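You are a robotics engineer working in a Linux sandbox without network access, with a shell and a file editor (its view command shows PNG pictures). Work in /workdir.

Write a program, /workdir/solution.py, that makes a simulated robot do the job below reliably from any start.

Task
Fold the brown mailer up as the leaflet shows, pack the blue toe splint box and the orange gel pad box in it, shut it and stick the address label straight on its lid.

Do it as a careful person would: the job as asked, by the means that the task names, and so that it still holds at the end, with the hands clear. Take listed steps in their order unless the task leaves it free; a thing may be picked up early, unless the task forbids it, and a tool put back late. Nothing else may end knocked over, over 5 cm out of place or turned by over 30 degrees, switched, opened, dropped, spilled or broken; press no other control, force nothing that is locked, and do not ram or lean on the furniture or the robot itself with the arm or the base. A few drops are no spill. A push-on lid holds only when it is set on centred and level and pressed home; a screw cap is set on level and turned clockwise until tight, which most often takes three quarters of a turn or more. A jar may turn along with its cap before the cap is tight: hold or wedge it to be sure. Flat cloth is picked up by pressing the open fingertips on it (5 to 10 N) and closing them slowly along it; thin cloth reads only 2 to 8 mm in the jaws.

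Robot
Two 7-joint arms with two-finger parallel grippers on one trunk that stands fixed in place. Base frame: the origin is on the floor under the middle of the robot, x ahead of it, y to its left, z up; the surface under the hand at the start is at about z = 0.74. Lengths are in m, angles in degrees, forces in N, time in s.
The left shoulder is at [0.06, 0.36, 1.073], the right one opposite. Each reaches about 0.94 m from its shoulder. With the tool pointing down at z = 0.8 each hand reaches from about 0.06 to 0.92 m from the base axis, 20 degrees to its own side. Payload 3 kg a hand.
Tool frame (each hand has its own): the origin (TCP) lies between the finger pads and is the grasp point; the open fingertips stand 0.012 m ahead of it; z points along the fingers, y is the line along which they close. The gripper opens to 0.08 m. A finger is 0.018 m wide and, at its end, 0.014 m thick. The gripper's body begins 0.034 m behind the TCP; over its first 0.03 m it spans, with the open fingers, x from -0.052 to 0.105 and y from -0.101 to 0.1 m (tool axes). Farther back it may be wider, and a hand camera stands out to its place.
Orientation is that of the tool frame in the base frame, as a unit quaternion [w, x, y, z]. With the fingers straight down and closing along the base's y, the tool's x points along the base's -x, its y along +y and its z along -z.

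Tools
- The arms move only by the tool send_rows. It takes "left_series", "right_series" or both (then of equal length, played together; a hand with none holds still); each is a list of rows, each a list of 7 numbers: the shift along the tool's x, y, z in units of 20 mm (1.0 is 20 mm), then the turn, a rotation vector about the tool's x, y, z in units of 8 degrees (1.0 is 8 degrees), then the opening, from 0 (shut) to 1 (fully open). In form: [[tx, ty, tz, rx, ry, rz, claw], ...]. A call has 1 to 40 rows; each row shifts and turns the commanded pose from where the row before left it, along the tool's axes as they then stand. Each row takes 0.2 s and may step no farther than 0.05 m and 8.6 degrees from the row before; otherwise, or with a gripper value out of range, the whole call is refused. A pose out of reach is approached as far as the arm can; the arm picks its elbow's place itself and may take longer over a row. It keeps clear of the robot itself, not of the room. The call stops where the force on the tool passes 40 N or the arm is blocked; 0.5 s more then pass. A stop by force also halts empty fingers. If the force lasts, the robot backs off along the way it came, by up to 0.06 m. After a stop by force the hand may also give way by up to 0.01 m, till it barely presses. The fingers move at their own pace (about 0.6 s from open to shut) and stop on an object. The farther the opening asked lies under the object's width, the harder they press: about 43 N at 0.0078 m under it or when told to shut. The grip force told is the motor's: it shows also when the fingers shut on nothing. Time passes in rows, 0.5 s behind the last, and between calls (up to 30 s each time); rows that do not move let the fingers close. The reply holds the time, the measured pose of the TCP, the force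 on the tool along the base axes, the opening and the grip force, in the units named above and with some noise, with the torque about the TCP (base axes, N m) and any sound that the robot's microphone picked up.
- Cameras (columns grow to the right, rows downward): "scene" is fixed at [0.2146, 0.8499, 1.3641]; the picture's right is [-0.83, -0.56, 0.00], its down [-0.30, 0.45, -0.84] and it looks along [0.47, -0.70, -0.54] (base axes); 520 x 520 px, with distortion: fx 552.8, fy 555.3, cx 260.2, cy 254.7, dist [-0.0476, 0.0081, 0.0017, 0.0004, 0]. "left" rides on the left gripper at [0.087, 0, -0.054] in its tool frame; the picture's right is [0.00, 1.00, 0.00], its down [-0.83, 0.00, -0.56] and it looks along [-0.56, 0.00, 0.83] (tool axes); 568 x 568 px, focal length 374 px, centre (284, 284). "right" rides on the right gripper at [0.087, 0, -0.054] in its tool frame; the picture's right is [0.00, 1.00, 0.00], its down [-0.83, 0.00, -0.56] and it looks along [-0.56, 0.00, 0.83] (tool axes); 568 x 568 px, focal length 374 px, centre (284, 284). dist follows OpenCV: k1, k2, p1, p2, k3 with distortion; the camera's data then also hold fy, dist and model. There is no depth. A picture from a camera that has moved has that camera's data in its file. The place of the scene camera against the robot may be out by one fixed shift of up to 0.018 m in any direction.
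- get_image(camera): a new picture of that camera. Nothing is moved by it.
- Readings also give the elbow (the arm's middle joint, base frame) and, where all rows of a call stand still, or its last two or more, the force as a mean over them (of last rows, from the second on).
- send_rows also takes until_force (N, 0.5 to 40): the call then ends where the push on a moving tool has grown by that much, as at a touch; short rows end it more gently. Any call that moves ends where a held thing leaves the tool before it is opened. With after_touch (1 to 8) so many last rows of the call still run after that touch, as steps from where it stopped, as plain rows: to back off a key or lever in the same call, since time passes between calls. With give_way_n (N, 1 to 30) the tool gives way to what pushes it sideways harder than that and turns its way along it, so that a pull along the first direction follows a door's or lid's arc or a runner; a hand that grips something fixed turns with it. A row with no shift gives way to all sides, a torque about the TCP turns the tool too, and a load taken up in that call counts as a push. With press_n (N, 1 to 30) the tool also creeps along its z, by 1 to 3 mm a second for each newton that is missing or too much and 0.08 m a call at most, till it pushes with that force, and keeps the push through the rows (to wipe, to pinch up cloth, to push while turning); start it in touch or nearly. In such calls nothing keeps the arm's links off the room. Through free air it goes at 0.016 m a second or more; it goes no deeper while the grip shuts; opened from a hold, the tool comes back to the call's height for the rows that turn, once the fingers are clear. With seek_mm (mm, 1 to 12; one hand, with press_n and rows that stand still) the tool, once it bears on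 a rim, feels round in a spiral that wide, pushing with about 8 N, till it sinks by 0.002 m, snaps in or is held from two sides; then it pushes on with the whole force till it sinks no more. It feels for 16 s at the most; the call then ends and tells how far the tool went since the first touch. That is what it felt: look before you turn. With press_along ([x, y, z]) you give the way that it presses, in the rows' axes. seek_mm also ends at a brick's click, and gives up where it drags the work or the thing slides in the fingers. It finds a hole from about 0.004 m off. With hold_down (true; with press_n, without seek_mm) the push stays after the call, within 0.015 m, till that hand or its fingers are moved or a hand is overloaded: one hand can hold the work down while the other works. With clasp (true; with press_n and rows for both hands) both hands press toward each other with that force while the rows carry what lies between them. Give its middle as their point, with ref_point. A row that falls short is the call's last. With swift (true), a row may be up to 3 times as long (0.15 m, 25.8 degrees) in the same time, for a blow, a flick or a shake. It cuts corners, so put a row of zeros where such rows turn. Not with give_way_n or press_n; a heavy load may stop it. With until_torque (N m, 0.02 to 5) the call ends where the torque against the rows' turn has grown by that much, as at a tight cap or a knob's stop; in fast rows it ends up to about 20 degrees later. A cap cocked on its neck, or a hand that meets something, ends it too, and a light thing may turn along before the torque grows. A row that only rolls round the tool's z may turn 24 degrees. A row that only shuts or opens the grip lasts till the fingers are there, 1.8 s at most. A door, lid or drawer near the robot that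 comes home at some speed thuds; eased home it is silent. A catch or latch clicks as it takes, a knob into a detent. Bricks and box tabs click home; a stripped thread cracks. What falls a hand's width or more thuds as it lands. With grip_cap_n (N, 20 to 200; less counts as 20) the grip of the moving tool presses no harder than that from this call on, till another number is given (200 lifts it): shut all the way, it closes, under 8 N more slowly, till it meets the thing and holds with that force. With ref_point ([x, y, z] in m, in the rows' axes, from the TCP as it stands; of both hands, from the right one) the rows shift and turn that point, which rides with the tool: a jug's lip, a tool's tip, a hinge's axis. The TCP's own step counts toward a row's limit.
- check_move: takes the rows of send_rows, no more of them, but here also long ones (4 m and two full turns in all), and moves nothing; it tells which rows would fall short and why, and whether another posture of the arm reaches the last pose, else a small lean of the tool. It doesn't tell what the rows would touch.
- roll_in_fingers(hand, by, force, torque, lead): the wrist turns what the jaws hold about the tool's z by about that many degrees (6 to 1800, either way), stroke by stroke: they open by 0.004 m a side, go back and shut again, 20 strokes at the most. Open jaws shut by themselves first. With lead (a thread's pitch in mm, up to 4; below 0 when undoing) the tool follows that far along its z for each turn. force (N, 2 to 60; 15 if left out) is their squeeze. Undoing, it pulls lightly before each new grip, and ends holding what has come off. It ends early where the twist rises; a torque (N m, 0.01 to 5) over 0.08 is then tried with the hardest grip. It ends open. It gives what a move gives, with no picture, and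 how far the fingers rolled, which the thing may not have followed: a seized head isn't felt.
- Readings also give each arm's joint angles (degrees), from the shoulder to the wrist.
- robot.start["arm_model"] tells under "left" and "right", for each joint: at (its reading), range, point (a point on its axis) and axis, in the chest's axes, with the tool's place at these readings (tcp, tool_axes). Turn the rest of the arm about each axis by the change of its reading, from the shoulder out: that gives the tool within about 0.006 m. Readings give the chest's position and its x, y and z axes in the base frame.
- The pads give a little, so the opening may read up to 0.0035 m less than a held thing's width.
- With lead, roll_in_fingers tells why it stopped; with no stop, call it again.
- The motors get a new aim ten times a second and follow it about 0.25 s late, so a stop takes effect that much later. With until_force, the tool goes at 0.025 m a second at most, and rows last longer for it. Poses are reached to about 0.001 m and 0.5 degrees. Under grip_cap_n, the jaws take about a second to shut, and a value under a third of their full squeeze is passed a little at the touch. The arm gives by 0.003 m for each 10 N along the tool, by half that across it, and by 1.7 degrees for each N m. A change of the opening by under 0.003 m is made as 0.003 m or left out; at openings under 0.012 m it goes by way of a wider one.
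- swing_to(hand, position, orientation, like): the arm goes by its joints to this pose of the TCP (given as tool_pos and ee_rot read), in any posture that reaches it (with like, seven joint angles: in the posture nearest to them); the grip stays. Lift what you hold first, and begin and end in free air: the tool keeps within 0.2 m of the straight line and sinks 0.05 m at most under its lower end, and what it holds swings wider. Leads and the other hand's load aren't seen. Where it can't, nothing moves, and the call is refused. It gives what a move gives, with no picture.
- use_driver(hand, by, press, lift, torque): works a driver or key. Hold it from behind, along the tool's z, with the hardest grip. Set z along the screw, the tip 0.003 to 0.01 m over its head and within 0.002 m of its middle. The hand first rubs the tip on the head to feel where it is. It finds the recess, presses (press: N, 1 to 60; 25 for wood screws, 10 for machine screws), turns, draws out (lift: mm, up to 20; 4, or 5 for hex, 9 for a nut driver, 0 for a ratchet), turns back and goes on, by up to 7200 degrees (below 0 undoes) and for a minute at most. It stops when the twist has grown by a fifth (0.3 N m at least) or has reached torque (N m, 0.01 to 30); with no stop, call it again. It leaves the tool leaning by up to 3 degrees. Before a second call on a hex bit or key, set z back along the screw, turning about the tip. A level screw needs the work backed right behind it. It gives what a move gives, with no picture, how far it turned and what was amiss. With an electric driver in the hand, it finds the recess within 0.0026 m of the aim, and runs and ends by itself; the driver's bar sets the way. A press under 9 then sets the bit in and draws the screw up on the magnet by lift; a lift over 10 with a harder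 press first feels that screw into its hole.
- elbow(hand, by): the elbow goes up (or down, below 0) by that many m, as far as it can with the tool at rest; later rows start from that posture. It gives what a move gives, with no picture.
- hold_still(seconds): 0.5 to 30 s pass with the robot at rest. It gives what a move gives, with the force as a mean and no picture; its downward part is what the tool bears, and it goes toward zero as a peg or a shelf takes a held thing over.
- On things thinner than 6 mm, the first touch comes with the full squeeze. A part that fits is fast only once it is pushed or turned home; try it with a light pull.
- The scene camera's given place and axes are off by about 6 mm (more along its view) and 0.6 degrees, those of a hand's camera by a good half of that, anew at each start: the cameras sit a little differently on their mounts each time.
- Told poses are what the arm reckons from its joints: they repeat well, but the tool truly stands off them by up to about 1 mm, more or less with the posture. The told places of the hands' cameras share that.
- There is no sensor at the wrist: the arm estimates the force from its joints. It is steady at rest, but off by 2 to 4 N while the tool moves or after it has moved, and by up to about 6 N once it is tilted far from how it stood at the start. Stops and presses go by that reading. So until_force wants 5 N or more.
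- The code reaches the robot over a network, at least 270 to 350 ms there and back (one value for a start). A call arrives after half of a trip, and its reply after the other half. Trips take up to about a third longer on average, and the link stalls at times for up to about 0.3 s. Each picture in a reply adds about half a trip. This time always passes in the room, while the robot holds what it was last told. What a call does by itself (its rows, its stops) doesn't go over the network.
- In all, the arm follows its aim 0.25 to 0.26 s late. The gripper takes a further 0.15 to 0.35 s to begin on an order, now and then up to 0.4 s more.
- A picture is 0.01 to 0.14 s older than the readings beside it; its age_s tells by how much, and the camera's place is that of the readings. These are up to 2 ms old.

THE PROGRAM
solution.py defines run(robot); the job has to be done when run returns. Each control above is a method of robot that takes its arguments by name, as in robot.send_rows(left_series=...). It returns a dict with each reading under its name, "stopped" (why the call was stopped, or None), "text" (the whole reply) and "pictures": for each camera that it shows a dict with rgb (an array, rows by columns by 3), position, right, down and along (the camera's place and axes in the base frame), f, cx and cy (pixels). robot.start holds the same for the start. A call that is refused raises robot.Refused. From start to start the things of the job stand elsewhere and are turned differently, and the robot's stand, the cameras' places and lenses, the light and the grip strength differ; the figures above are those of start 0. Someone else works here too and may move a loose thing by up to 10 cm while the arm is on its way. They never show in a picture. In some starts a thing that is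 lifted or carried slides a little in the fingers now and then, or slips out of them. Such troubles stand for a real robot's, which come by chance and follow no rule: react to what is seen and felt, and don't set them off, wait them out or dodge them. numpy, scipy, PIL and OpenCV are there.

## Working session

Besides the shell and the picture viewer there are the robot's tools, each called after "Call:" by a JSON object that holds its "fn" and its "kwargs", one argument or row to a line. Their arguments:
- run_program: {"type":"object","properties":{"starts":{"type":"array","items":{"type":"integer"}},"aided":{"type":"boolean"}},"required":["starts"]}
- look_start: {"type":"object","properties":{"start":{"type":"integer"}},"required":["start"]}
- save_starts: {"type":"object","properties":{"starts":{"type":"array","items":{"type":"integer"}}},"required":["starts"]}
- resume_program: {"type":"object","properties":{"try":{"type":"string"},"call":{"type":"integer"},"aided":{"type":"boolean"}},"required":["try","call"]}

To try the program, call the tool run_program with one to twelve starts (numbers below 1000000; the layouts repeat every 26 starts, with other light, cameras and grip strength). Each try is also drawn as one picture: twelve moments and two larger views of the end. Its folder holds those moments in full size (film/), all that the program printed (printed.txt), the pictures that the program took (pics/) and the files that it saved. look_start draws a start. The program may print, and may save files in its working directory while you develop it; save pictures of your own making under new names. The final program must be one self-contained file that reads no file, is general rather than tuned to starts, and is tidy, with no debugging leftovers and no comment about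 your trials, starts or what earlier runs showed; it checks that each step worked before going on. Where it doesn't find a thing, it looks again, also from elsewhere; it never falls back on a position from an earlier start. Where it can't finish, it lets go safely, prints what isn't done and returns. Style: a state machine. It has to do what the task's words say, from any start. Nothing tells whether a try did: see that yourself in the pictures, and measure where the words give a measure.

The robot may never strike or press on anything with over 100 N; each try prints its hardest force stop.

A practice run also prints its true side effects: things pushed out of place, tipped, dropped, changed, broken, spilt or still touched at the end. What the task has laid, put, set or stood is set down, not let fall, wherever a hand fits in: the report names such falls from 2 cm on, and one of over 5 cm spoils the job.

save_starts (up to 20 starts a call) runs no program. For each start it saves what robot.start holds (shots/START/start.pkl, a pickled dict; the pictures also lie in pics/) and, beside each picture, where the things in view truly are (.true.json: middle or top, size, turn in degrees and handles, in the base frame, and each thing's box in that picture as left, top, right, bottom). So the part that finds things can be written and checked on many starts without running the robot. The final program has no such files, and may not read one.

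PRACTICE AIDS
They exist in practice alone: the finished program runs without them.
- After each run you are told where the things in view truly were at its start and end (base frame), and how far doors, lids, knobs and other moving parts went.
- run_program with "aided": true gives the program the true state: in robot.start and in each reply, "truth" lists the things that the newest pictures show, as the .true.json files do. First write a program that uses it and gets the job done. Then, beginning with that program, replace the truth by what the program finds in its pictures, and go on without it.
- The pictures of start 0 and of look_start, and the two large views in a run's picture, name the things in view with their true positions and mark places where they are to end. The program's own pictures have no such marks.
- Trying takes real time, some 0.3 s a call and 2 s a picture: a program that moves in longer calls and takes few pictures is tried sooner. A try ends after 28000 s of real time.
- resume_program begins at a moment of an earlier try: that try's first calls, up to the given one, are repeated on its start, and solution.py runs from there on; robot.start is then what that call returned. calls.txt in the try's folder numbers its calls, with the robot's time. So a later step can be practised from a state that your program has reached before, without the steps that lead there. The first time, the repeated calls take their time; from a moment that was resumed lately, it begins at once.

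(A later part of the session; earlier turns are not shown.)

```bash
cd /workdir; cat src/1_motion.py
```

```text
"""Folds a roll-end mailer, packs two small boxes in it, shuts it and labels its lid.

Places in the base frame are in m. Places in the frame of a thing (u, v, w) are in mm;
the mailer's u runs along its front wall, its v toward the lid and its w up from the table.
A flat flap can only be lifted where it overhangs the table, so the mailer is turned from
step to step to bring the next flap over the front edge.
"""
import itertools
from enum import Enum
from functools import partial

import cv2
import numpy as np
from scipy.ndimage import map_coordinates
from scipy.optimize import least_squares
from scipy.spatial.distance import cdist
from scipy.spatial.transform import Rotation

TABLE = 0.74
HANDS = ('left', 'right')
OUTWARD = {'left': 1, 'right': -1}
SHOULDER = {'left': np.array([0.06, 0.36]), 'right': np.array([0.06, -0.36])}
SPIN_MID = {'left': -60, 'right': 60}       # middle of the range in which each wrist turns
UP = np.array([0, 0, 1.0])


class Setback(Exception):
    """A step did not work out and is to be tried again."""


class OutOfReach(Setback):
    """The arm could not take a pose."""


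# ---------------------------------------------------------------- geometry

def other(hand):
    return HANDS[hand == 'left']


def turn(degrees):
    return Rotation.from_rotvec(np.radians(degrees)).as_matrix()


def wrap(angle, middle=0, period=360):
    return (angle - middle + period / 2) % period - period / 2 + middle


def ray(angle):
    return np.array([np.cos(np.radians(angle)), np.sin(np.radians(angle))])


def oblong(u0, u1, v0, v1):
    return [(u0, v0), (u1, v0), (u1, v1), (u0, v1)]


class Pose:
    """A hand: the point between its fingertips, its spin about the vertical (0 with the camera
    toward the robot), its lean (degrees toward x and y) and the gap of its fingers (mm)."""

    def __init__(self, tip, spin, lean=(0, 0), gap=0):
        self.tip, self.spin, self.lean, self.gap = np.array(tip, float), spin, np.array(lean, float), gap
        self.axes = turn([-lean[1], lean[0], 0]) @ turn([0, 0, spin]) @ np.diag([-1.0, 1, -1])
        self.tcp = self.tip - 0.012 * self.axes[:, 2]

    def but(self, **changes):
        return Pose(**{'tip': self.tip, 'spin': self.spin, 'lean': self.lean, 'gap': self.gap, **changes})

    def raised(self, mm):
        return self.but(tip=self.tip + UP * mm / 1000)

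    def above(self, height):
        return self.raised(max(0, height - self.height))

    def backed(self, mm):
        return self.but(tip=self.tip - self.axes[:, 2] * mm / 1000)

    def matches(self, pose):
        return np.linalg.norm(self.tip - pose.tip) < 0.003 and abs(self.axes - pose.axes).max() < 0.02

    def points(self, mm):
        return self.tcp + np.asarray(mm) @ self.axes.T / 1000

    @property
    def height(self):
        return (self.tip[2] - TABLE) * 1000


def between(a, b, step=30, swing=8):
    """Poses from a (left out) to b, at most step mm and swing degrees apart."""
    angle = np.hypot(b.spin - a.spin, np.linalg.norm(b.lean - a.lean))
    count = max(1, int(np.ceil(max(np.linalg.norm(b.tip - a.tip) * 1000 / step, angle / swing))))
    return [Pose(a.tip + (b.tip - a.tip) * k, a.spin + (b.spin - a.spin) * k,
                 a.lean + (b.lean - a.lean) * k, a.gap + (b.gap - a.gap) * k)
            for k in np.arange(1, count + 1) / count]


def arc(pose_at, start, end, step=8):
    return [pose_at(a) for a in np.linspace(start, end, max(1, int(np.ceil(abs(end - start) / step))) + 1)[1:]]


class Frame:
    """The frame of a thing on the table; with side -1 its u is mirrored."""

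    def __init__(self, centre, yaw, side=1):
        self.centre, self.yaw, self.side = np.array([centre[0], centre[1], TABLE]), yaw, side
        self.axes = turn([0, 0, yaw]) @ np.diag([side, 1.0, 1])

    def at(self, u, v, w=0):
        return self.centre + self.axes @ np.array([u, v, w]) / 1000

    def of(self, point):
        return (point - self.centre) @ self.axes * 1000

    def sided(self, side):
        return Frame(self.centre, self.yaw, side)

    def pose(self, tip, camera, lean=(0, 0), gap=0, contact=(0, 0, 0)):
        """camera: the direction in which the hand's camera stands out;
        contact: the point of the fingers (tool axes, from their tips) that is put at tip."""
        x = self.axes[:2, :2] @ ray(camera)
        pose = Pose(self.at(*tip), np.degrees(np.arctan2(-x[1], -x[0])), self.axes[:2, :2] @ np.array(lean, float), gap)
        return pose.but(tip=pose.tip - pose.axes @ (np.array(contact) * [1, self.side, 1]) / 1000)

    def shifted(self, pose, u=0, v=0, w=0):
        return pose.but(tip=pose.tip + self.at(u, v, w) - self.centre)


# The hand as balls (x, y, z, radius in tool axes): body, camera, cable block, wrist and fingers.
HAND_BALLS = np.array([(0, y, z, 30) for y in range(-81, 82, 27) for z in (-56, -82)]
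                      + [(95, 0, -66, 26), (55, 0, -83, 16), (-41, 0, -63, 26), (0, 58, -132, 38)]
                      + [(0, 0, z, 50) for z in range(-260, -129, 43)] + [(0, 0, -12, 26)], float)


def hand_balls(tcp, axes):
    return np.c_[tcp * 1000 + HAND_BALLS[:, :3] @ axes.T, HAND_BALLS[:, 3]]


def gap_between(a, b):
    """The gap (mm) between two sets of balls."""
    return (cdist(a[:, :3], b[:, :3]) - a[:, 3, None] - b[:, 3]).min()


def hand_gap(a, b):
    return gap_between(hand_balls(a.tcp, a.axes), hand_balls(b.tcp, b.axes))


class Joints:
    """The joints of an arm (degrees). The robot follows rows with as little motion of them as it can."""

    def __init__(self, start, hand):
        model, chest = start['arm_model'][hand], np.array(start['chest axes'])
        self.hand, self.zero, self.range = hand, np.array(model['at']), np.array(model['range'])
        self.points = np.array([*model['point'], model['tcp']]) @ chest + start['chest position']
        self.axes, self.tool = np.array(model['axis']) @ chest, (np.array(model['tool_axes']) @ chest).T

    def links(self, angles):
        """The points of the joints and the TCP, the joints' axes and the tool's axes."""
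        rotation, points, axes = np.eye(3), [self.points[0]], []
        for i, bend in enumerate(turn(self.axes * (angles - self.zero)[:, None])):
            axes.append(rotation @ self.axes[i])
            rotation = rotation @ bend
            points.append(points[-1] + rotation @ (self.points[i + 1] - self.points[i]))
        return np.array(points), np.array(axes), rotation @ self.tool

    def solve(self, angles, pose):
        """The posture for pose that the arm comes to from angles; None if there is none."""
        for _ in range(25):
            points, axes, tool = self.links(angles)
            error = np.r_[pose.tcp - points[7], 0.3 * Rotation.from_matrix(pose.axes @ tool.T).as_rotvec()]
            if np.linalg.norm(error) < 5e-4:
                return angles
            rates = np.c_[np.cross(axes, points[7] - points[:7]), 0.3 * axes]
            step = np.degrees(rates @ np.linalg.solve(rates.T @ rates + 1e-4 * np.eye(6), error))
            angles = np.clip(angles + step * min(1, 12 / abs(step).max()), *self.range.T)
        return None

    def rough(self, pose, twist=0, roll=0, bend=50):
        """A first guess of the posture for pose, by the twist of the upper arm and the roll and bend of the wrist."""
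        ahead, aside = pose.tcp[:2] - SHOULDER[self.hand]
        bearing = np.degrees(np.arctan2(-OUTWARD[self.hand] * aside, ahead))
        spin = OUTWARD[self.hand] * wrap(pose.spin, SPIN_MID[self.hand])
        return np.array([bearing - 0.8 * twist, 35 - pose.height / 7, twist, 130, roll, bend, bearing + spin - roll])

    def plain(self, pose):
        angles = self.solve(self.rough(pose), pose)
        return self.rough(pose) if angles is None else angles

    def courses(self, path):
        """The postures along a path from each way of taking its first pose, with a merit: a course
        is the better the farther it keeps from the joints' ends and the less it twists and whips."""
        courses = []
        for twist, wrist in itertools.product(range(-60, 73, 12), ((0, 30), (90, 25), (-90, 25), (0, -15))):
            way = [self.solve(self.rough(path[0], twist, *wrist), path[0])]
            if way[0] is None or abs(way[0][2]) > 70 or any(abs(way[0] - known[0]).max() < 7 for _, known in courses):
                continue
            while len(way) <= len(path) and way[-1] is not None:
                way.append(self.solve(way[-1], path[len(way) - 1]))
            way = np.array([angles for angles in way if angles is not None])
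            slack = min((way - self.range[:, 0]).min(), (self.range[:, 1] - way).min(), 15)
            whip = max(abs(np.diff(way, axis=0)).max(), 12) - 12
            courses.append((slack - whip - abs(way[0, 2]) / 6 - 50 * (len(path) + 1 - len(way)), way))
        return courses

    def balls(self, way):
        """The room that the forearm with the wrist takes in these postures, and that of the hand."""
        arm, hand = [], []
        for points, axes, tool in map(self.links, way):
            elbow, wrist, flange = points[3], points[4], points[7] - 0.207 * tool[:, 2]
            centres = [*np.linspace(elbow, wrist, 7)[:6], wrist + 0.03 * axes[5], wrist - 0.03 * axes[5], flange]
            arm.append(np.c_[np.array(centres) * 1000, [75] * 5 + [60] * 3 + [52]])
            hand.append(hand_balls(points[7], tool))
        return np.vstack(arm), np.vstack(hand)


# ---------------------------------------------------------------- motion

class Arms:
    """Moves the hands along lists of poses and keeps track of where they were sent."""

    def __init__(self, robot):
        self.robot, self.reply = robot, robot.start
        self.bearing = set()        # hands that press on the work and must keep their aim
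        self.heard = ''
        self.joints = {hand: Joints(robot.start, hand) for hand in HANDS}
        self.aim = {}
        for hand in HANDS:
            self.aim[hand] = self.measured(hand)

    def measured(self, hand):
        w, x, y, z = self.reply[hand + '_ee_rot']
        axes = Rotation.from_quat([x, y, z, w]).as_matrix()
        back = -axes[:, 2]
        tilt = max(np.hypot(back[0], back[1]), 1e-9)
        lean = back[:2] / tilt * np.degrees(np.arctan2(tilt, back[2]))
        camera = turn([lean[1], -lean[0], 0]) @ axes[:, 0]
        aim = self.aim.get(hand)
        spin = wrap(np.degrees(np.arctan2(-camera[1], -camera[0])), aim.spin if aim else SPIN_MID[hand])
        return Pose(self.reply[hand + '_tool_pos'] - 0.012 * back, spin, lean, aim.gap if aim else self.opening(hand))

    def force(self, hand):
        return np.array(self.reply[hand + '_force'])

    def opening(self, hand):
        return self.reply[hand + '_opening'] * 1000

    def rows(self, hand, path):
        rows = []
        for a, b in zip([self.aim[hand]] + path, path):
            shift = a.axes.T @ (b.tcp - a.tcp) / 0.02
            swing = np.degrees(Rotation.from_matrix(a.axes.T @ b.axes).as_rotvec()) / 8
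            rows.append([float(x) for x in (*shift, *swing, np.clip(b.gap / 80, 0, 1))])
        return rows

    def note(self, reply):
        self.reply = reply
        self.heard += str(reply.get('heard', ''))

    def send(self, paths, **options):
        """Plays the paths together. Returns False if until_force ended them early."""
        paths = {**{hand: [self.aim[hand]] for hand in self.bearing}, **paths}
        count = max(map(len, paths.values()))
        paths = {hand: path + path[-1:] * (count - len(path)) for hand, path in paths.items()}
        while count:
            part = {hand: path[:40] for hand, path in paths.items()}
            self.note(self.robot.send_rows(**{h + '_series': self.rows(h, p) for h, p in part.items()}, **options))
            short, stopped = any('reach' in key for key in self.reply), self.reply['stopped']
            for hand in part:
                self.aim[hand] = part[hand][-1]
                if short or stopped:
                    self.aim[hand] = self.measured(hand)
            if short:
                raise OutOfReach('a pose was out of reach')
            if stopped and 'left the tool' in stopped:
                return self.send({h: self.rejoin(h, p) for h, p in paths.items()}, **options)
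            if stopped and ('limit' in stopped or 'until_force' not in options):
                raise Setback('a hand was stopped: ' + stopped[:80])
            if stopped:
                return False
            paths = {hand: path[40:] for hand, path in paths.items()}
            count = max(0, count - 40)
        return True

    def rejoin(self, hand, path):
        """What is left of an interrupted path."""
        aim = self.aim[hand]
        nearest = int(np.argmin([np.linalg.norm(p.tip - aim.tip) + 1e-3 * abs(p.spin - aim.spin) for p in path]))
        return between(aim, path[nearest], 10) + path[nearest + 1:]

    def path(self, hand, keys, step=30, swing=8, start=None):
        path = [start or self.aim[hand]]
        for key in keys if isinstance(keys, list) else [keys]:
            path += between(path[-1], key.but(spin=wrap(key.spin, path[-1].spin)), step, swing)
        return path[1:]

    def move(self, hand, keys, step=30, swing=8, **options):
        return self.send({hand: self.path(hand, keys, step, swing)}, **options)

    def routes(self, hand, goal, height):
        """Ways up to height, across and down: turning on the way, at its end, or at its start."""
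        start, goal = self.aim[hand], goal.but(spin=wrap(goal.spin, SPIN_MID[hand]))
        a, b = start.above(height), goal.above(height)
        rise = between(start, a, 35) if a.height > start.height + 0.1 else []
        sink = between(b, goal, 25) if b.height > goal.height + 0.1 else []
        turning = [a.but(tip=b.tip), b.but(tip=a.tip)]
        return [rise + across + sink for across in
                [between(a, b, 40)] + [between(a, via, 40) + between(via, b, 40) for via in turning]]

    def travel(self, height, **goals):
        """Takes one hand or both to their goals by the quickest ways that keep them apart."""
        self.bearing -= set(goals)
        ways = [self.routes(h, goals[h], height) if h in goals else [[self.aim[h]]] for h in HANDS]
        plans = []
        for left, right in itertools.product(*ways):
            plans += [(left, right), ([self.aim['left']] * len(right) + left, right),
                      (left, [self.aim['right']] * len(left) + right)][:3 if len(goals) == 2 else 1]
        enough = min(25, hand_gap(*self.aim.values()) - 2, hand_gap(ways[0][0][-1], ways[1][0][-1]) - 2)

        def merit(plan):
            count = max(map(len, plan))
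            gap = min(hand_gap(*(path[min(i, len(path) - 1)] for path in plan)) for i in range(count))
            return min(gap, enough), -count
        self.send({hand: path for hand, path in zip(HANDS, max(plans, key=merit)) if hand in goals})

    def angles(self, hand):
        return np.array(self.reply[hand + '_joint angles'])

    def swing(self, hand, pose, angles=None):
        """Goes through free air by the joints, to pose in the posture nearest to angles, or in the plain one."""
        if angles is None:
            angles = self.joints[hand].plain(pose)
        if self.aim[hand].matches(pose) and abs(self.angles(hand) - angles).max() < 15:
            return
        try:
            self.note(self.robot.swing_to(hand=hand, position=pose.tcp.tolist(), like=angles.tolist(),
                                          orientation=np.roll(Rotation.from_matrix(pose.axes).as_quat(), 1).tolist()))
        except self.robot.Refused:
            return self.travel(0, **{hand: pose})
        self.aim[hand] = pose.but(spin=wrap(pose.spin, SPIN_MID[hand]), gap=self.aim[hand].gap)
        self.aim[hand] = self.measured(hand)
        if self.reply['stopped']:
            raise Setback('the %s arm was stopped' % hand)

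    def courses(self, hand, keys):
        return self.joints[hand].courses(keys[:1] + self.path(hand, keys[1:], 25, 8, keys[0]))

    def enter(self, hand, keys, work=None, after=()):
        """Swings the hand to the first of the keys, in a posture from which it can follow them and those after.
        The posture leaves the arms most room along the keys or, if the other hand has work ahead, during that."""
        def merit(pair):
            (own, _, (arm, fist)), (theirs, (other_arm, other_fist)) = pair
            room = min(gap_between(arm, np.vstack([other_arm, other_fist])), gap_between(fist, other_arm))
            return own + theirs + min(room, 70)
        partner, last = other(hand), len(self.path(hand, keys[1:], 25, 8, keys[0]))
        ours = [(own, way[0], self.joints[hand].balls(way[last::-2][:1 if work else None]))
                for own, way in self.courses(hand, [*keys, *after])]
        others = [(own, self.joints[partner].balls(way[::-2]))
                  for own, way in (self.courses(partner, work) if work else [(0, [self.angles(partner)])])]
        if not (ours and others):
            raise OutOfReach('the work is out of reach')
        self.swing(hand, keys[0], max(itertools.product(ours, others), key=merit)[0][1])

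    def release(self, tops):
        """Raises the hands to these poses and opens them."""
        self.bearing -= set(tops)
        if any(self.aim[hand].gap < 80 or not self.aim[hand].matches(top) for hand, top in tops.items()):
            self.send({hand: self.path(hand, [top, top.but(gap=80)]) for hand, top in tops.items()})

    def feel(self, hand, goal):
        """Goes slowly to a goal that should be free."""
        if not self.move(hand, goal, 5, until_force=12):
            raise Setback('the %s hand met something' % hand)

    def press(self, hand, force, clearance):
        """Bears down on the surface that lies clearance mm under the fingertips; the arm gives 1 mm for 3 N."""
        idle = self.force(hand)[2]
        self.bearing.add(hand)
        self.move(hand, self.aim[hand].raised(-clearance - force / 3), 6)
        for _ in range(2):
            missing = force - (self.force(hand)[2] - idle)
            if abs(missing) < 3:
                break
            self.move(hand, self.aim[hand].raised(-missing / 3), 6)

    def lift(self, hand, mm):
        self.bearing.discard(hand)
        self.move(hand, [self.aim[hand].raised(12), self.aim[hand].raised(mm)], 20)
        actual = self.measured(hand)
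        if np.linalg.norm(actual.tip - self.aim[hand].tip) > 0.0012:
            self.aim[hand] = actual

    def grip(self, hand, gap, **options):
        self.send({hand: [self.aim[hand].but(gap=gap)]}, **options)

    def wait(self, seconds):
        self.note(self.robot.hold_still(seconds=seconds))
```

```bash
cd /workdir; cat src/2_vision.py
```

```text
# ---------------------------------------------------------------- models of the things

CARD = 3.0


def mailer_panels():
    """The flat blank. name: (parent, a point on the hinge, direction away from the hinge, outline)."""
    panels = {
        'base': (None, None, None, oblong(-93.2, 93.2, -56.5, 56.5)),
        'front': ('base', (0, -56.5), (0, -1),
                  [(-90, -56.5), (-90, -116.6), (-11, -116.6), (0, -106), (11, -116.6), (90, -116.6), (90, -56.5)]),
        'back': ('base', (0, 56.5), (0, 1), oblong(-90, 90, 56.5, 117.9)),
        'lid': ('back', (0, 117.9), (0, 1), oblong(-82, 82, 117.9, 227)),
        'tuck': ('lid', (0, 227), (0, 1), [(-77, 227), (77, 227), (77, 263), (71.3, 275.5), (59, 281.7),
                                           (-59, 281.7), (-71.3, 275.5), (-77, 263)])}
    ear = [(89.9, 59), (138, 59), (142, 62.5), (142, 99.2), (116, 113.5), (89.9, 114.5)]
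    wing = [(82, 120), (92, 122), (104, 129), (115, 140), (126, 155), (133.3, 166), (133.3, 202.2), (82, 220.7)]
    inner = [(161.1, 53.3), (219.7, 50.4), (221.7, 38), (221.7, 22), (219.7, 18)]
    for side in (1, -1):
        for name, parent, hinge, outline in (
                ('front ear', 'front', 89.9, [(u, -v) for u, v in ear]),
                ('back ear', 'back', 89.9, ear),
                ('wing', 'lid', 82, wing),
                ('outer', 'base', 93.2, oblong(93.2, 154.3, -57.5, 57.5)),
                ('top', ('outer', side), 154.3, oblong(154.3, 161.1, -54, 54)),
                ('inner', ('top', side), 161.1, inner + [(u, -v) for u, v in inner[::-1]])):
            panels[name, side] = parent, (side * hinge, 0), (side, 0), [(side * u, v) for u, v in outline]
    return panels


class Shape:
    """Hinged flat panels that reach from low to high. A state of it is a dict with x, y (mm),
    yaw and the angle of each panel that is not flat."""

    def __init__(self, panels, low, high, spacing):
        self.panels, self.low, self.high = panels, low, high
        rim = []
        for index, panel in enumerate(panels.values()):
            outline = np.array(panel[3], float)
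            following = np.roll(outline, -1, 0)
            sense = np.sign((outline[:, 0] * following[:, 1] - outline[:, 1] * following[:, 0]).sum())
            for a, b in zip(outline, following):
                length = np.linalg.norm(b - a)
                along, count = (b - a) / length, max(1, int(length / spacing))
                rim += [(index, *(a + (b - a) * k), *along, sense * along[1], -sense * along[0])
                        for k in (np.arange(count) + 0.5) / count]
        rim = np.array(rim)
        self.owner, self.rim, self.along, self.out = rim[:, 0].astype(int), rim[:, 1:3], rim[:, 3:5], rim[:, 5:7]

    def frames(self, state):
        placed = {None: (turn([0, 0, state['yaw']]), np.array([state['x'], state['y'], TABLE * 1000]))}
        for name, (parent, hinge, away, _) in self.panels.items():
            axes, origin = placed[parent]
            if state.get(name):
                fold = turn(np.array([away[1], -away[0], 0]) * state[name])
                pivot = np.array([*hinge, (self.low + self.high) / 2])
                axes, origin = axes @ fold, origin + axes @ (pivot - fold @ pivot)
            placed[name] = axes, origin
        return [np.array([placed[name][i] for name in self.panels]) / 1000 for i in (0, 1)]

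    @staticmethod
    def place(frames, owner, uv, w):
        return np.einsum('nij,nj->ni', frames[0][owner], np.c_[uv, np.broadcast_to(w, len(uv))]) + frames[1][owner]

    def solids(self, state):
        frames = self.frames(state)
        return [np.vstack([self.place(frames, [i] * len(panel[3]), panel[3], w) for w in (self.low, self.high)])
                for i, panel in enumerate(self.panels.values())]

    def footprint(self, state):
        return self.place(self.frames(state), self.owner, self.rim, 0)

    def contour(self, view, state):
        """The rim points that lie on the silhouette: their indices, heights, pixels and outward normals."""
        frames = self.frames(state)

        def pixels(uv, w=(self.low + self.high) / 2):
            return view.pixel(self.place(frames, self.owner, uv, w))
        middle = pixels(self.rim)
        normal = (pixels(self.rim + self.along) - middle)[:, ::-1] * [1, -1]
        normal /= np.linalg.norm(normal, axis=1)[:, None] + 1e-9
        normal *= np.sign(((pixels(self.rim + self.out) - middle) * normal).sum(1))[:, None]
        low, high = pixels(self.rim, self.low), pixels(self.rim, self.high)
        top = ((high - low) * normal).sum(1) > 0
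        edge, body = np.where(top[:, None], high, low), view.paint(self.solids(state))
        keep = np.flatnonzero((sample(body, edge + 2.5 * normal) + sample(body, edge + 6 * normal) < 0.01)
                              & (sample(view.free, edge) > 0.99))
        return keep, np.where(top, self.high, self.low)[keep], edge[keep], normal[keep]


def slab(length, width, low, high):
    return Shape({'body': (None, None, None, oblong(-length / 2, length / 2, -width / 2, width / 2))}, low, high, 4)


def frame_of(state, side=1):
    return Frame((state['x'] / 1000, state['y'] / 1000), state['yaw'], side)


def state_of(frame):
    return {'x': frame.centre[0] * 1000, 'y': frame.centre[1] * 1000, 'yaw': frame.yaw}


def apart(a, b):
    return np.hypot(a['x'] - b['x'], a['y'] - b['y'])


MAILER = Shape(mailer_panels(), 0, CARD, 6)
GOODS = {'blue': (105, 48, 18), 'orange': (85, 50, 17)}
FEEDER_SIZE = (118, 107, 75)
FEEDER = slab(*FEEDER_SIZE[:2], 0, FEEDER_SIZE[2])
LABEL_SIZE, LABEL_HEIGHT = (60, 80), 75
LABEL_OUT = 48              # from the middle of the feeder's body to that of the label
LABEL_GRIP = 28             # from the middle of the label to where it is pinched
ROUGH = {'x': 30, 'y': 30, 'yaw': 20}


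# ---------------------------------------------------------------- vision

def sample(image, pixels, order=1):
    return map_coordinates(image, [pixels[..., 1] - 0.5, pixels[..., 0] - 0.5], order=order, cval=0)


def closed(mask, size):
    return cv2.morphologyEx(np.float32(mask), cv2.MORPH_CLOSE, np.ones((size, size)))


class View:
    """A picture of a hand's camera, as brightness and warmth against the colour of the table."""

    def __init__(self, eyes, hand, picture, solids):
        self.eyes, self.hand = eyes, hand
        self.eye = np.array(picture['position'])
        self.axes = np.array([picture[key] for key in ('right', 'down', 'along')]).T
        self.focal, self.centre = picture['f'], np.array([picture['cx'], picture['cy']])
        self.size = picture['rgb'].shape[:2]
        self.free = 1 - cv2.dilate(self.paint(solids), np.ones((11, 11)))       # not hidden by a hand
        self.free[:4] = self.free[-4:] = self.free[:, :4] = self.free[:, -4:] = 0
        rgb = cv2.GaussianBlur(np.float32(picture['rgb']), (0, 0), 0.8)
        if hand not in eyes.white:
            eyes.white[hand] = self.table_colour(rgb)
        rgb /= eyes.white[hand]
        self.light = rgb.mean(2)
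        self.warm = (rgb[..., 0] - rgb[..., 2]) / (3 * self.light + 0.05)
        self.brown = np.clip(np.minimum(self.warm / 0.15, (0.4 - self.warm) / 0.1), 0, 1)

    def table_colour(self, rgb):
        x, y = np.meshgrid(np.arange(0.5, 0.8, 0.004), np.arange(-0.55, 0.55, 0.004))
        pixels = self.pixel(np.c_[x.ravel(), y.ravel(), np.full(x.size, TABLE)])
        column, row = pixels[sample(self.free, pixels, 0) > 0].astype(int).T
        colours = rgb[row, column]
        return np.median(colours[(np.ptp(colours, axis=1) < 0.25 * colours.max(1)) & (colours.max(1) > 80)], 0)

    def camera(self):
        """Place and axes of the camera, with the error of its mount taken out."""
        mount = self.eyes.mount[self.hand]
        axes = self.axes @ turn(mount[3:])
        return self.eye + axes @ mount[:3] / 1000, axes

    def pixel(self, points):
        eye, axes = self.camera()
        local = (points - eye) @ axes
        return self.centre + self.focal * local[..., :2] / np.maximum(local[..., 2:], 1e-3)

    def ground(self, pixels, height):
        eye, axes = self.camera()
        rays = np.c_[(pixels - self.centre) / self.focal, np.ones(len(pixels))] @ axes.T
        return eye + rays * ((TABLE + height / 1000 - eye[2]) / np.minimum(rays[:, 2], -1e-3))[:, None]

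    def paint(self, solids):
        """The silhouette of convex solids, each given by its corners and cut off just before the lens."""
        image = np.zeros(self.size, np.uint8)
        for corners in solids:
            depth = (corners - self.eye) @ self.axes[:, 2] - 0.02
            ahead, behind = np.flatnonzero(depth > 0), np.flatnonzero(depth <= 0)
            cuts = [corners[i] + (corners[j] - corners[i]) * depth[i] / (depth[i] - depth[j])
                    for i in ahead for j in behind]
            if len(ahead):
                outline = np.int32(np.clip(self.pixel(np.vstack([corners[ahead], *cuts])) - 0.5, -2e4, 2e4) * 8)
                cv2.fillConvexPoly(image, cv2.convexHull(outline), 1, shift=3)
        return np.float32(image)


class Eyes:
    def __init__(self, arms):
        self.arms = arms
        self.mount = {hand: np.zeros(6) for hand in HANDS}      # shift (mm) and turn (degrees) of each camera
        self.white = {}

    def views(self, hands=HANDS):
        return [View(self, hand, self.arms.robot.get_image(camera=hand)['pictures'][hand],
                     [solid for other in HANDS for solid in self.hand_solids(other, other != hand)]) for hand in hands]

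    def hand_solids(self, hand, whole):
        half = self.arms.opening(hand) / 2
        boxes = [((-11, 11), (s * (half - 2), s * (half + thick)), z)
                 for s in (1, -1) for thick, z in ((17, (-7, 14)), (28, (-36, -7)))]
        if whole:
            boxes += [((-33, 33), (-104, 104), (-150, -33)), ((-56, 116), (-20, 20), (-100, -42)),
                      ((-58, 58), (-58, 58), (-350, -105))]
        pose = self.arms.measured(hand)
        return [pose.points(list(itertools.product(*box))) for box in boxes]


def find_steps(view, mask, pixels, normals, reach):
    """How far along each normal the mask steps down, and whether it does so at all."""
    offsets = np.arange(-reach - 5, reach + 5.1, 0.5)
    line = pixels[:, None] + offsets[:, None] * normals[:, None]
    total, seen = np.cumsum(sample(mask, line), 1), sample(view.free, line, 0)
    i, n = np.arange(10, len(offsets) - 10), np.arange(len(pixels))
    step = (2 * total[:, i] - total[:, i - 10] - total[:, i + 10]) / 10 * seen[:, i - 10] * seen[:, i + 10]
    best = (step * (1 - 0.3 * abs(offsets[i]) / reach)).argmax(1)
    k = i[best]
    inside, outside = (total[n, k - 6] - total[n, k - 10]) / 4, (total[n, k + 10] - total[n, k + 6]) / 4
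    level = ((total[n, k + 6] - total[n, k - 6]) / 12 - outside) / np.maximum(inside - outside, 0.1)
    return offsets[k] + 0.25 + 6 * (level - 0.5), step[n, best] > 0.5


def fit(shape, views, masks, state, spread, reaches, mounts=None):
    """Fits the silhouette to the masks by the entries of state that spread names (with how far each may be
    out), and by the cameras' mounts if given. Returns the state and the share of the contour that fits."""
    keys, hands = list(spread), list(mounts or ())
    prior = np.r_[[state.get(key, 0.0) for key in keys], np.zeros(6 * len(hands))]
    sigma = np.r_[list(spread.values()), [3, 3, 4, 0.35, 0.35, 0.35] * len(hands)]

    def unpack(values):
        for i, hand in enumerate(hands):
            mounts[hand] = values[len(keys) + 6 * i:][:6].copy()
        return {**state, **dict(zip(keys, values))}

    def misfit(values):
        frames = shape.frames(unpack(values))
        return np.concatenate([(view.pixel(shape.place(frames, shape.owner[i], shape.rim[i], w)) * normals).sum(1) - goal
                               for view, i, w, normals, goal in matches])

    def cost(values):
        error, scale = misfit(values), reach / 4
        return np.r_[np.sign(error) * scale * np.sqrt(np.log1p((error / scale) ** 2)), (values - prior) / sigma]
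    values = prior
    for reach in reaches:
        matches, count = [], 0
        for view, mask in zip(views, masks):
            i, w, pixels, normals = shape.contour(view, unpack(values))
            offset, good = find_steps(view, mask, pixels, normals, reach)
            matches.append((view, i[good], w[good], normals[good], ((pixels * normals).sum(1) + offset)[good]))
            count += len(i)
        values = prior + sigma * least_squares(lambda z: cost(prior + sigma * z), (values - prior) / sigma, max_nfev=12).x
    return unpack(values), (abs(misfit(values)) < 2.5).sum() / max(count, 30)


def search(shape, views, masks, state, reach, turns, step):
    """The place within reach and turns of state where the mask lies just inside the contour and not outside it."""
    grid = np.arange(-reach, reach + 1, step)
    shifts = np.array([(x, y, 0) for x in grid for y in grid])[:, None] / 1000
    yaws = np.arange(-turns, turns + 1, 6)
    frames = shape.frames(state)
    centre, some = frames[1][0], np.arange(0, len(shape.rim), 1 + len(shape.rim) // 200)
    inner, outer = (shape.place(frames, shape.owner[some], shape.rim[some] + d * shape.out[some], shape.high)
                    for d in (-step, step))
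    score = np.zeros((len(yaws), len(shifts)))
    for view, mask in zip(views, masks):
        vote = (cv2.GaussianBlur(mask, (0, 0), 3) - 0.5) * view.free
        hulls = [cv2.convexHull(np.float32(view.pixel(solid))) for solid in shape.solids(state)]
        clear = [all(cv2.pointPolygonTest(hull, pixel, False) < 0 for hull in hulls) for pixel in view.pixel(outer).tolist()]
        points, sign = np.vstack([inner[clear], outer[clear]]), np.repeat([1, -1], sum(clear))
        for j, yaw in enumerate(yaws):
            score[j] += sample(vote, view.pixel(centre + (points - centre) @ turn([0, 0, yaw]).T + shifts), 0) @ sign
    j, i = np.unravel_index(score.argmax(), score.shape)
    x, y, _ = (centre + shifts[i, 0]) * 1000
    return {**state, 'x': x, 'y': y, 'yaw': state['yaw'] + yaws[j]}


def settle(views, state, before):
    """Changes the mailer's place, and the hinges that have been folded from their angles before,
    while its silhouette comes to cover more brown. A fold may have sprung back or failed altogether."""
    votes = [(view.brown - 0.5) * view.free for view in views]
    best = -np.inf

    def attempt(changes, gain):
        nonlocal state, best
        solids = MAILER.solids({**state, **changes})
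        cover = sum(float((view.paint(solids) * vote).sum()) for view, vote in zip(views, votes))
        if cover > best + gain:
            state, best = {**state, **changes}, cover

    def refine(keys, steps):
        for step, key, sense in itertools.product(steps, keys, (1, -1)):
            attempt({key: state[key] + sense * step / (3 if key == 'yaw' else 1)}, 15)
    meant = state
    attempt({}, 0)
    refine(ROUGH, (12, 6, 3))
    for hinges, share in itertools.product([before, *zip(before)], (0, 0.2, 0.4, 0.6, 1)):
        attempt({key: before[key] + share * (meant[key] - before[key]) for key in hinges}, 100)
    refine([*ROUGH, *before], (12, 12, 6, 6, 3))
    return state


def track_mailer(views, state, fresh):
    """The mailer near its last state, or wherever it has been moved to; None if it isn't seen.
    fresh holds the angles expected of the hinges that have been folded since."""
    before, state = {key: state.get(key, 0) for key in fresh}, {**state, **fresh}
    masks = [view.brown for view in views]
    spread = {**dict.fromkeys(state, 4), **ROUGH, **dict.fromkeys(fresh, 20)}
    best, best_share = None, 0.55
    for moved in (False, True):
        start = search(MAILER, views, masks, state, 132, 42, 12) if moved else state
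        found, share = fit(MAILER, views, masks, settle(views, start, before), spread, (16, 8, 5))
        if share > best_share + 0.1 * moved:
            best, best_share = found, share
        if best_share > 0.75:
            break
    return best


def table_edge(views, axis, across, along):
    """The first of the places across at which a line (x or y constant, by axis) runs along a step in colour."""
    grid = np.broadcast_arrays(across[:, None], along)
    points = np.stack([grid[axis], grid[1 - axis], np.full(grid[0].shape, TABLE)], -1)
    steps, seen = 0, 0
    for view in views:
        pixels = view.pixel(points)
        usable = sample(view.free * (1 - cv2.dilate(np.float32(view.warm > 0.08), np.ones((9, 9)))), pixels, 0)
        usable = usable[4:] * usable[:-4]
        colour = np.log(sample(view.light, pixels) + 0.05), 5 * sample(view.warm, pixels)
        steps = steps + (np.minimum(np.hypot(*(c[4:] - c[:-4] for c in colour)) / 0.12, 1) * usable).sum(1)
        seen = seen + usable.sum(1)
    score = steps / (seen + 20)
    strong = np.flatnonzero(score > max(0.4, 0.6 * score.max()))
    return across[2 + strong[0] + score[strong[0]:][:5].argmax()] if len(strong) else None


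def patches(views, masks, height, area, bounds):
    """States at the middles of the patches of the masks that are about area (cm2) large, the likeliest first."""
    found = []
    for view, mask in zip(views, masks):
        solid = cv2.morphologyEx(np.uint8(mask * view.free), cv2.MORPH_OPEN, np.ones((3, 3)))
        for outline in cv2.findContours(np.uint8(closed(solid, 7)), cv2.RETR_EXTERNAL, cv2.CHAIN_APPROX_SIMPLE)[0]:
            hull = cv2.convexHull(np.float32(view.ground(outline[:, 0] + 0.5, height)[:, :2]))
            x, y = cv2.minAreaRect(hull)[0]
            off = abs(np.log(cv2.contourArea(hull) * 1e4 / area + 1e-9))
            if off < 1.1 and bounds[0] < x < bounds[1] and bounds[2] < y < bounds[3]:
                found.append((off + 3 * np.hypot(x - view.eye[0], y - view.eye[1]), x * 1000, y * 1000))
    return [{'x': x, 'y': y, 'yaw': 0} for _, x, y in sorted(found)[:4]]


def find_good(views, name, bounds, under=0):
    """The blue or the orange box, by the colour and the white band of its top; under: the height it lies at."""
    length, width, height = GOODS[name]
    top = slab(length, width, under + height - 0.1, under + height)
    tints = [-view.warm if name == 'blue' else view.warm for view in views]
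    best, best_share = None, 0.25
    for state in patches(views, [tint > (0.1 if name == 'blue' else 0.27) for tint in tints], top.high, 42, bounds):
        frame, near, masks = frame_of(state), [], []
        disc, ring = (np.array([frame.at(*r * ray(a), top.high) for a in range(0, 360, 10) for r in radii])
                      for radii in ((6, 12, 18, 24), (70, 85)))
        for view, tint in zip(views, tints):
            around = view.pixel(ring)
            around = around[sample(view.free, around, 0) > 0]
            level = np.percentile(sample(tint, view.pixel(disc)), 80)
            if len(around) > 12 and level > (0.12 if name == 'blue' else 0.3):
                white = np.clip((view.light / np.median(sample(view.light, around)) - 1.12) / 0.2, 0, 1)
                colour = np.clip((tint / level - (0.35 if name == 'blue' else 0.5)) / 0.3, 0, 1)
                near.append(view)
                masks.append(closed(np.maximum(colour, white * (abs(view.warm) < 0.11)), 7))
        if near:
            state, share = fit(top, near, masks, search(top, near, masks, state, 20, 90, 4), ROUGH, (10, 6, 4))
            if share > best_share:
                best, best_share = state, share
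    return best


def find_feeder(views, bounds):
    """The dark body of the feeder, turned so that its label sticks out toward -v."""
    masks = [np.float32(np.clip((0.8 - view.light) / 0.3, 0, 1) * (abs(view.warm) < 0.1)) for view in views]
    for state in patches(views, [mask > 0.7 for mask in masks], 45, 200, bounds):
        state, _ = fit(FEEDER, views, masks, search(FEEDER, views, masks, state, 32, 45, 8), ROUGH, (16, 8))

        def paleness(yaw):
            frame = frame_of({**state, 'yaw': yaw})
            front = np.array([frame.at(u, v, LABEL_HEIGHT) for u in range(-20, 21, 5) for v in range(-50, -14, 5)])
            return sum(sample(view.light * view.free, view.pixel(front)).sum() for view in views)
        yaw = wrap(max(state['yaw'] + 90 * np.arange(4), key=paleness))
        state, share = fit(FEEDER, views, masks, {**state, 'yaw': yaw}, ROUGH, (12, 6))
        if share > 0.3:
            return state
    return None


def find_label(views, feeder):
    """The label on the feeder, by its edges against the dark body."""
    frame = frame_of(feeder)
    masks = [closed(np.clip((view.light - 0.5) / 0.45, 0, 1), 5) for view in views]
    state, share = fit(slab(*LABEL_SIZE, LABEL_HEIGHT, LABEL_HEIGHT + 0.2), views, masks,
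                       state_of(Frame(frame.at(0, -LABEL_OUT), frame.yaw)), {'x': 5, 'y': 5, 'yaw': 3}, (10, 5, 3))
    return state if share > 0.35 else None


def label_over_lid(views, expected, height, droop):
    """The label, by its edges against the mailer. It is at height where it is pinched and droops from there."""
    shape = Shape({'droop': (None, (0, -LABEL_GRIP), (0, 1), oblong(-30, 30, -40, 40))}, height, height + 0.2, 4)
    masks = [closed((1 - view.brown) * np.clip((view.light - 0.6) / 0.3, 0, 1), 7) for view in views]
    spread = {'x': 6, 'y': 6, 'yaw': 10, 'droop': 15 if droop else 0.1}
    state, share = fit(shape, views, masks, {**state_of(expected), 'droop': droop}, spread, (28, 14, 6, 3))
    return state if share > 0.3 else None
```

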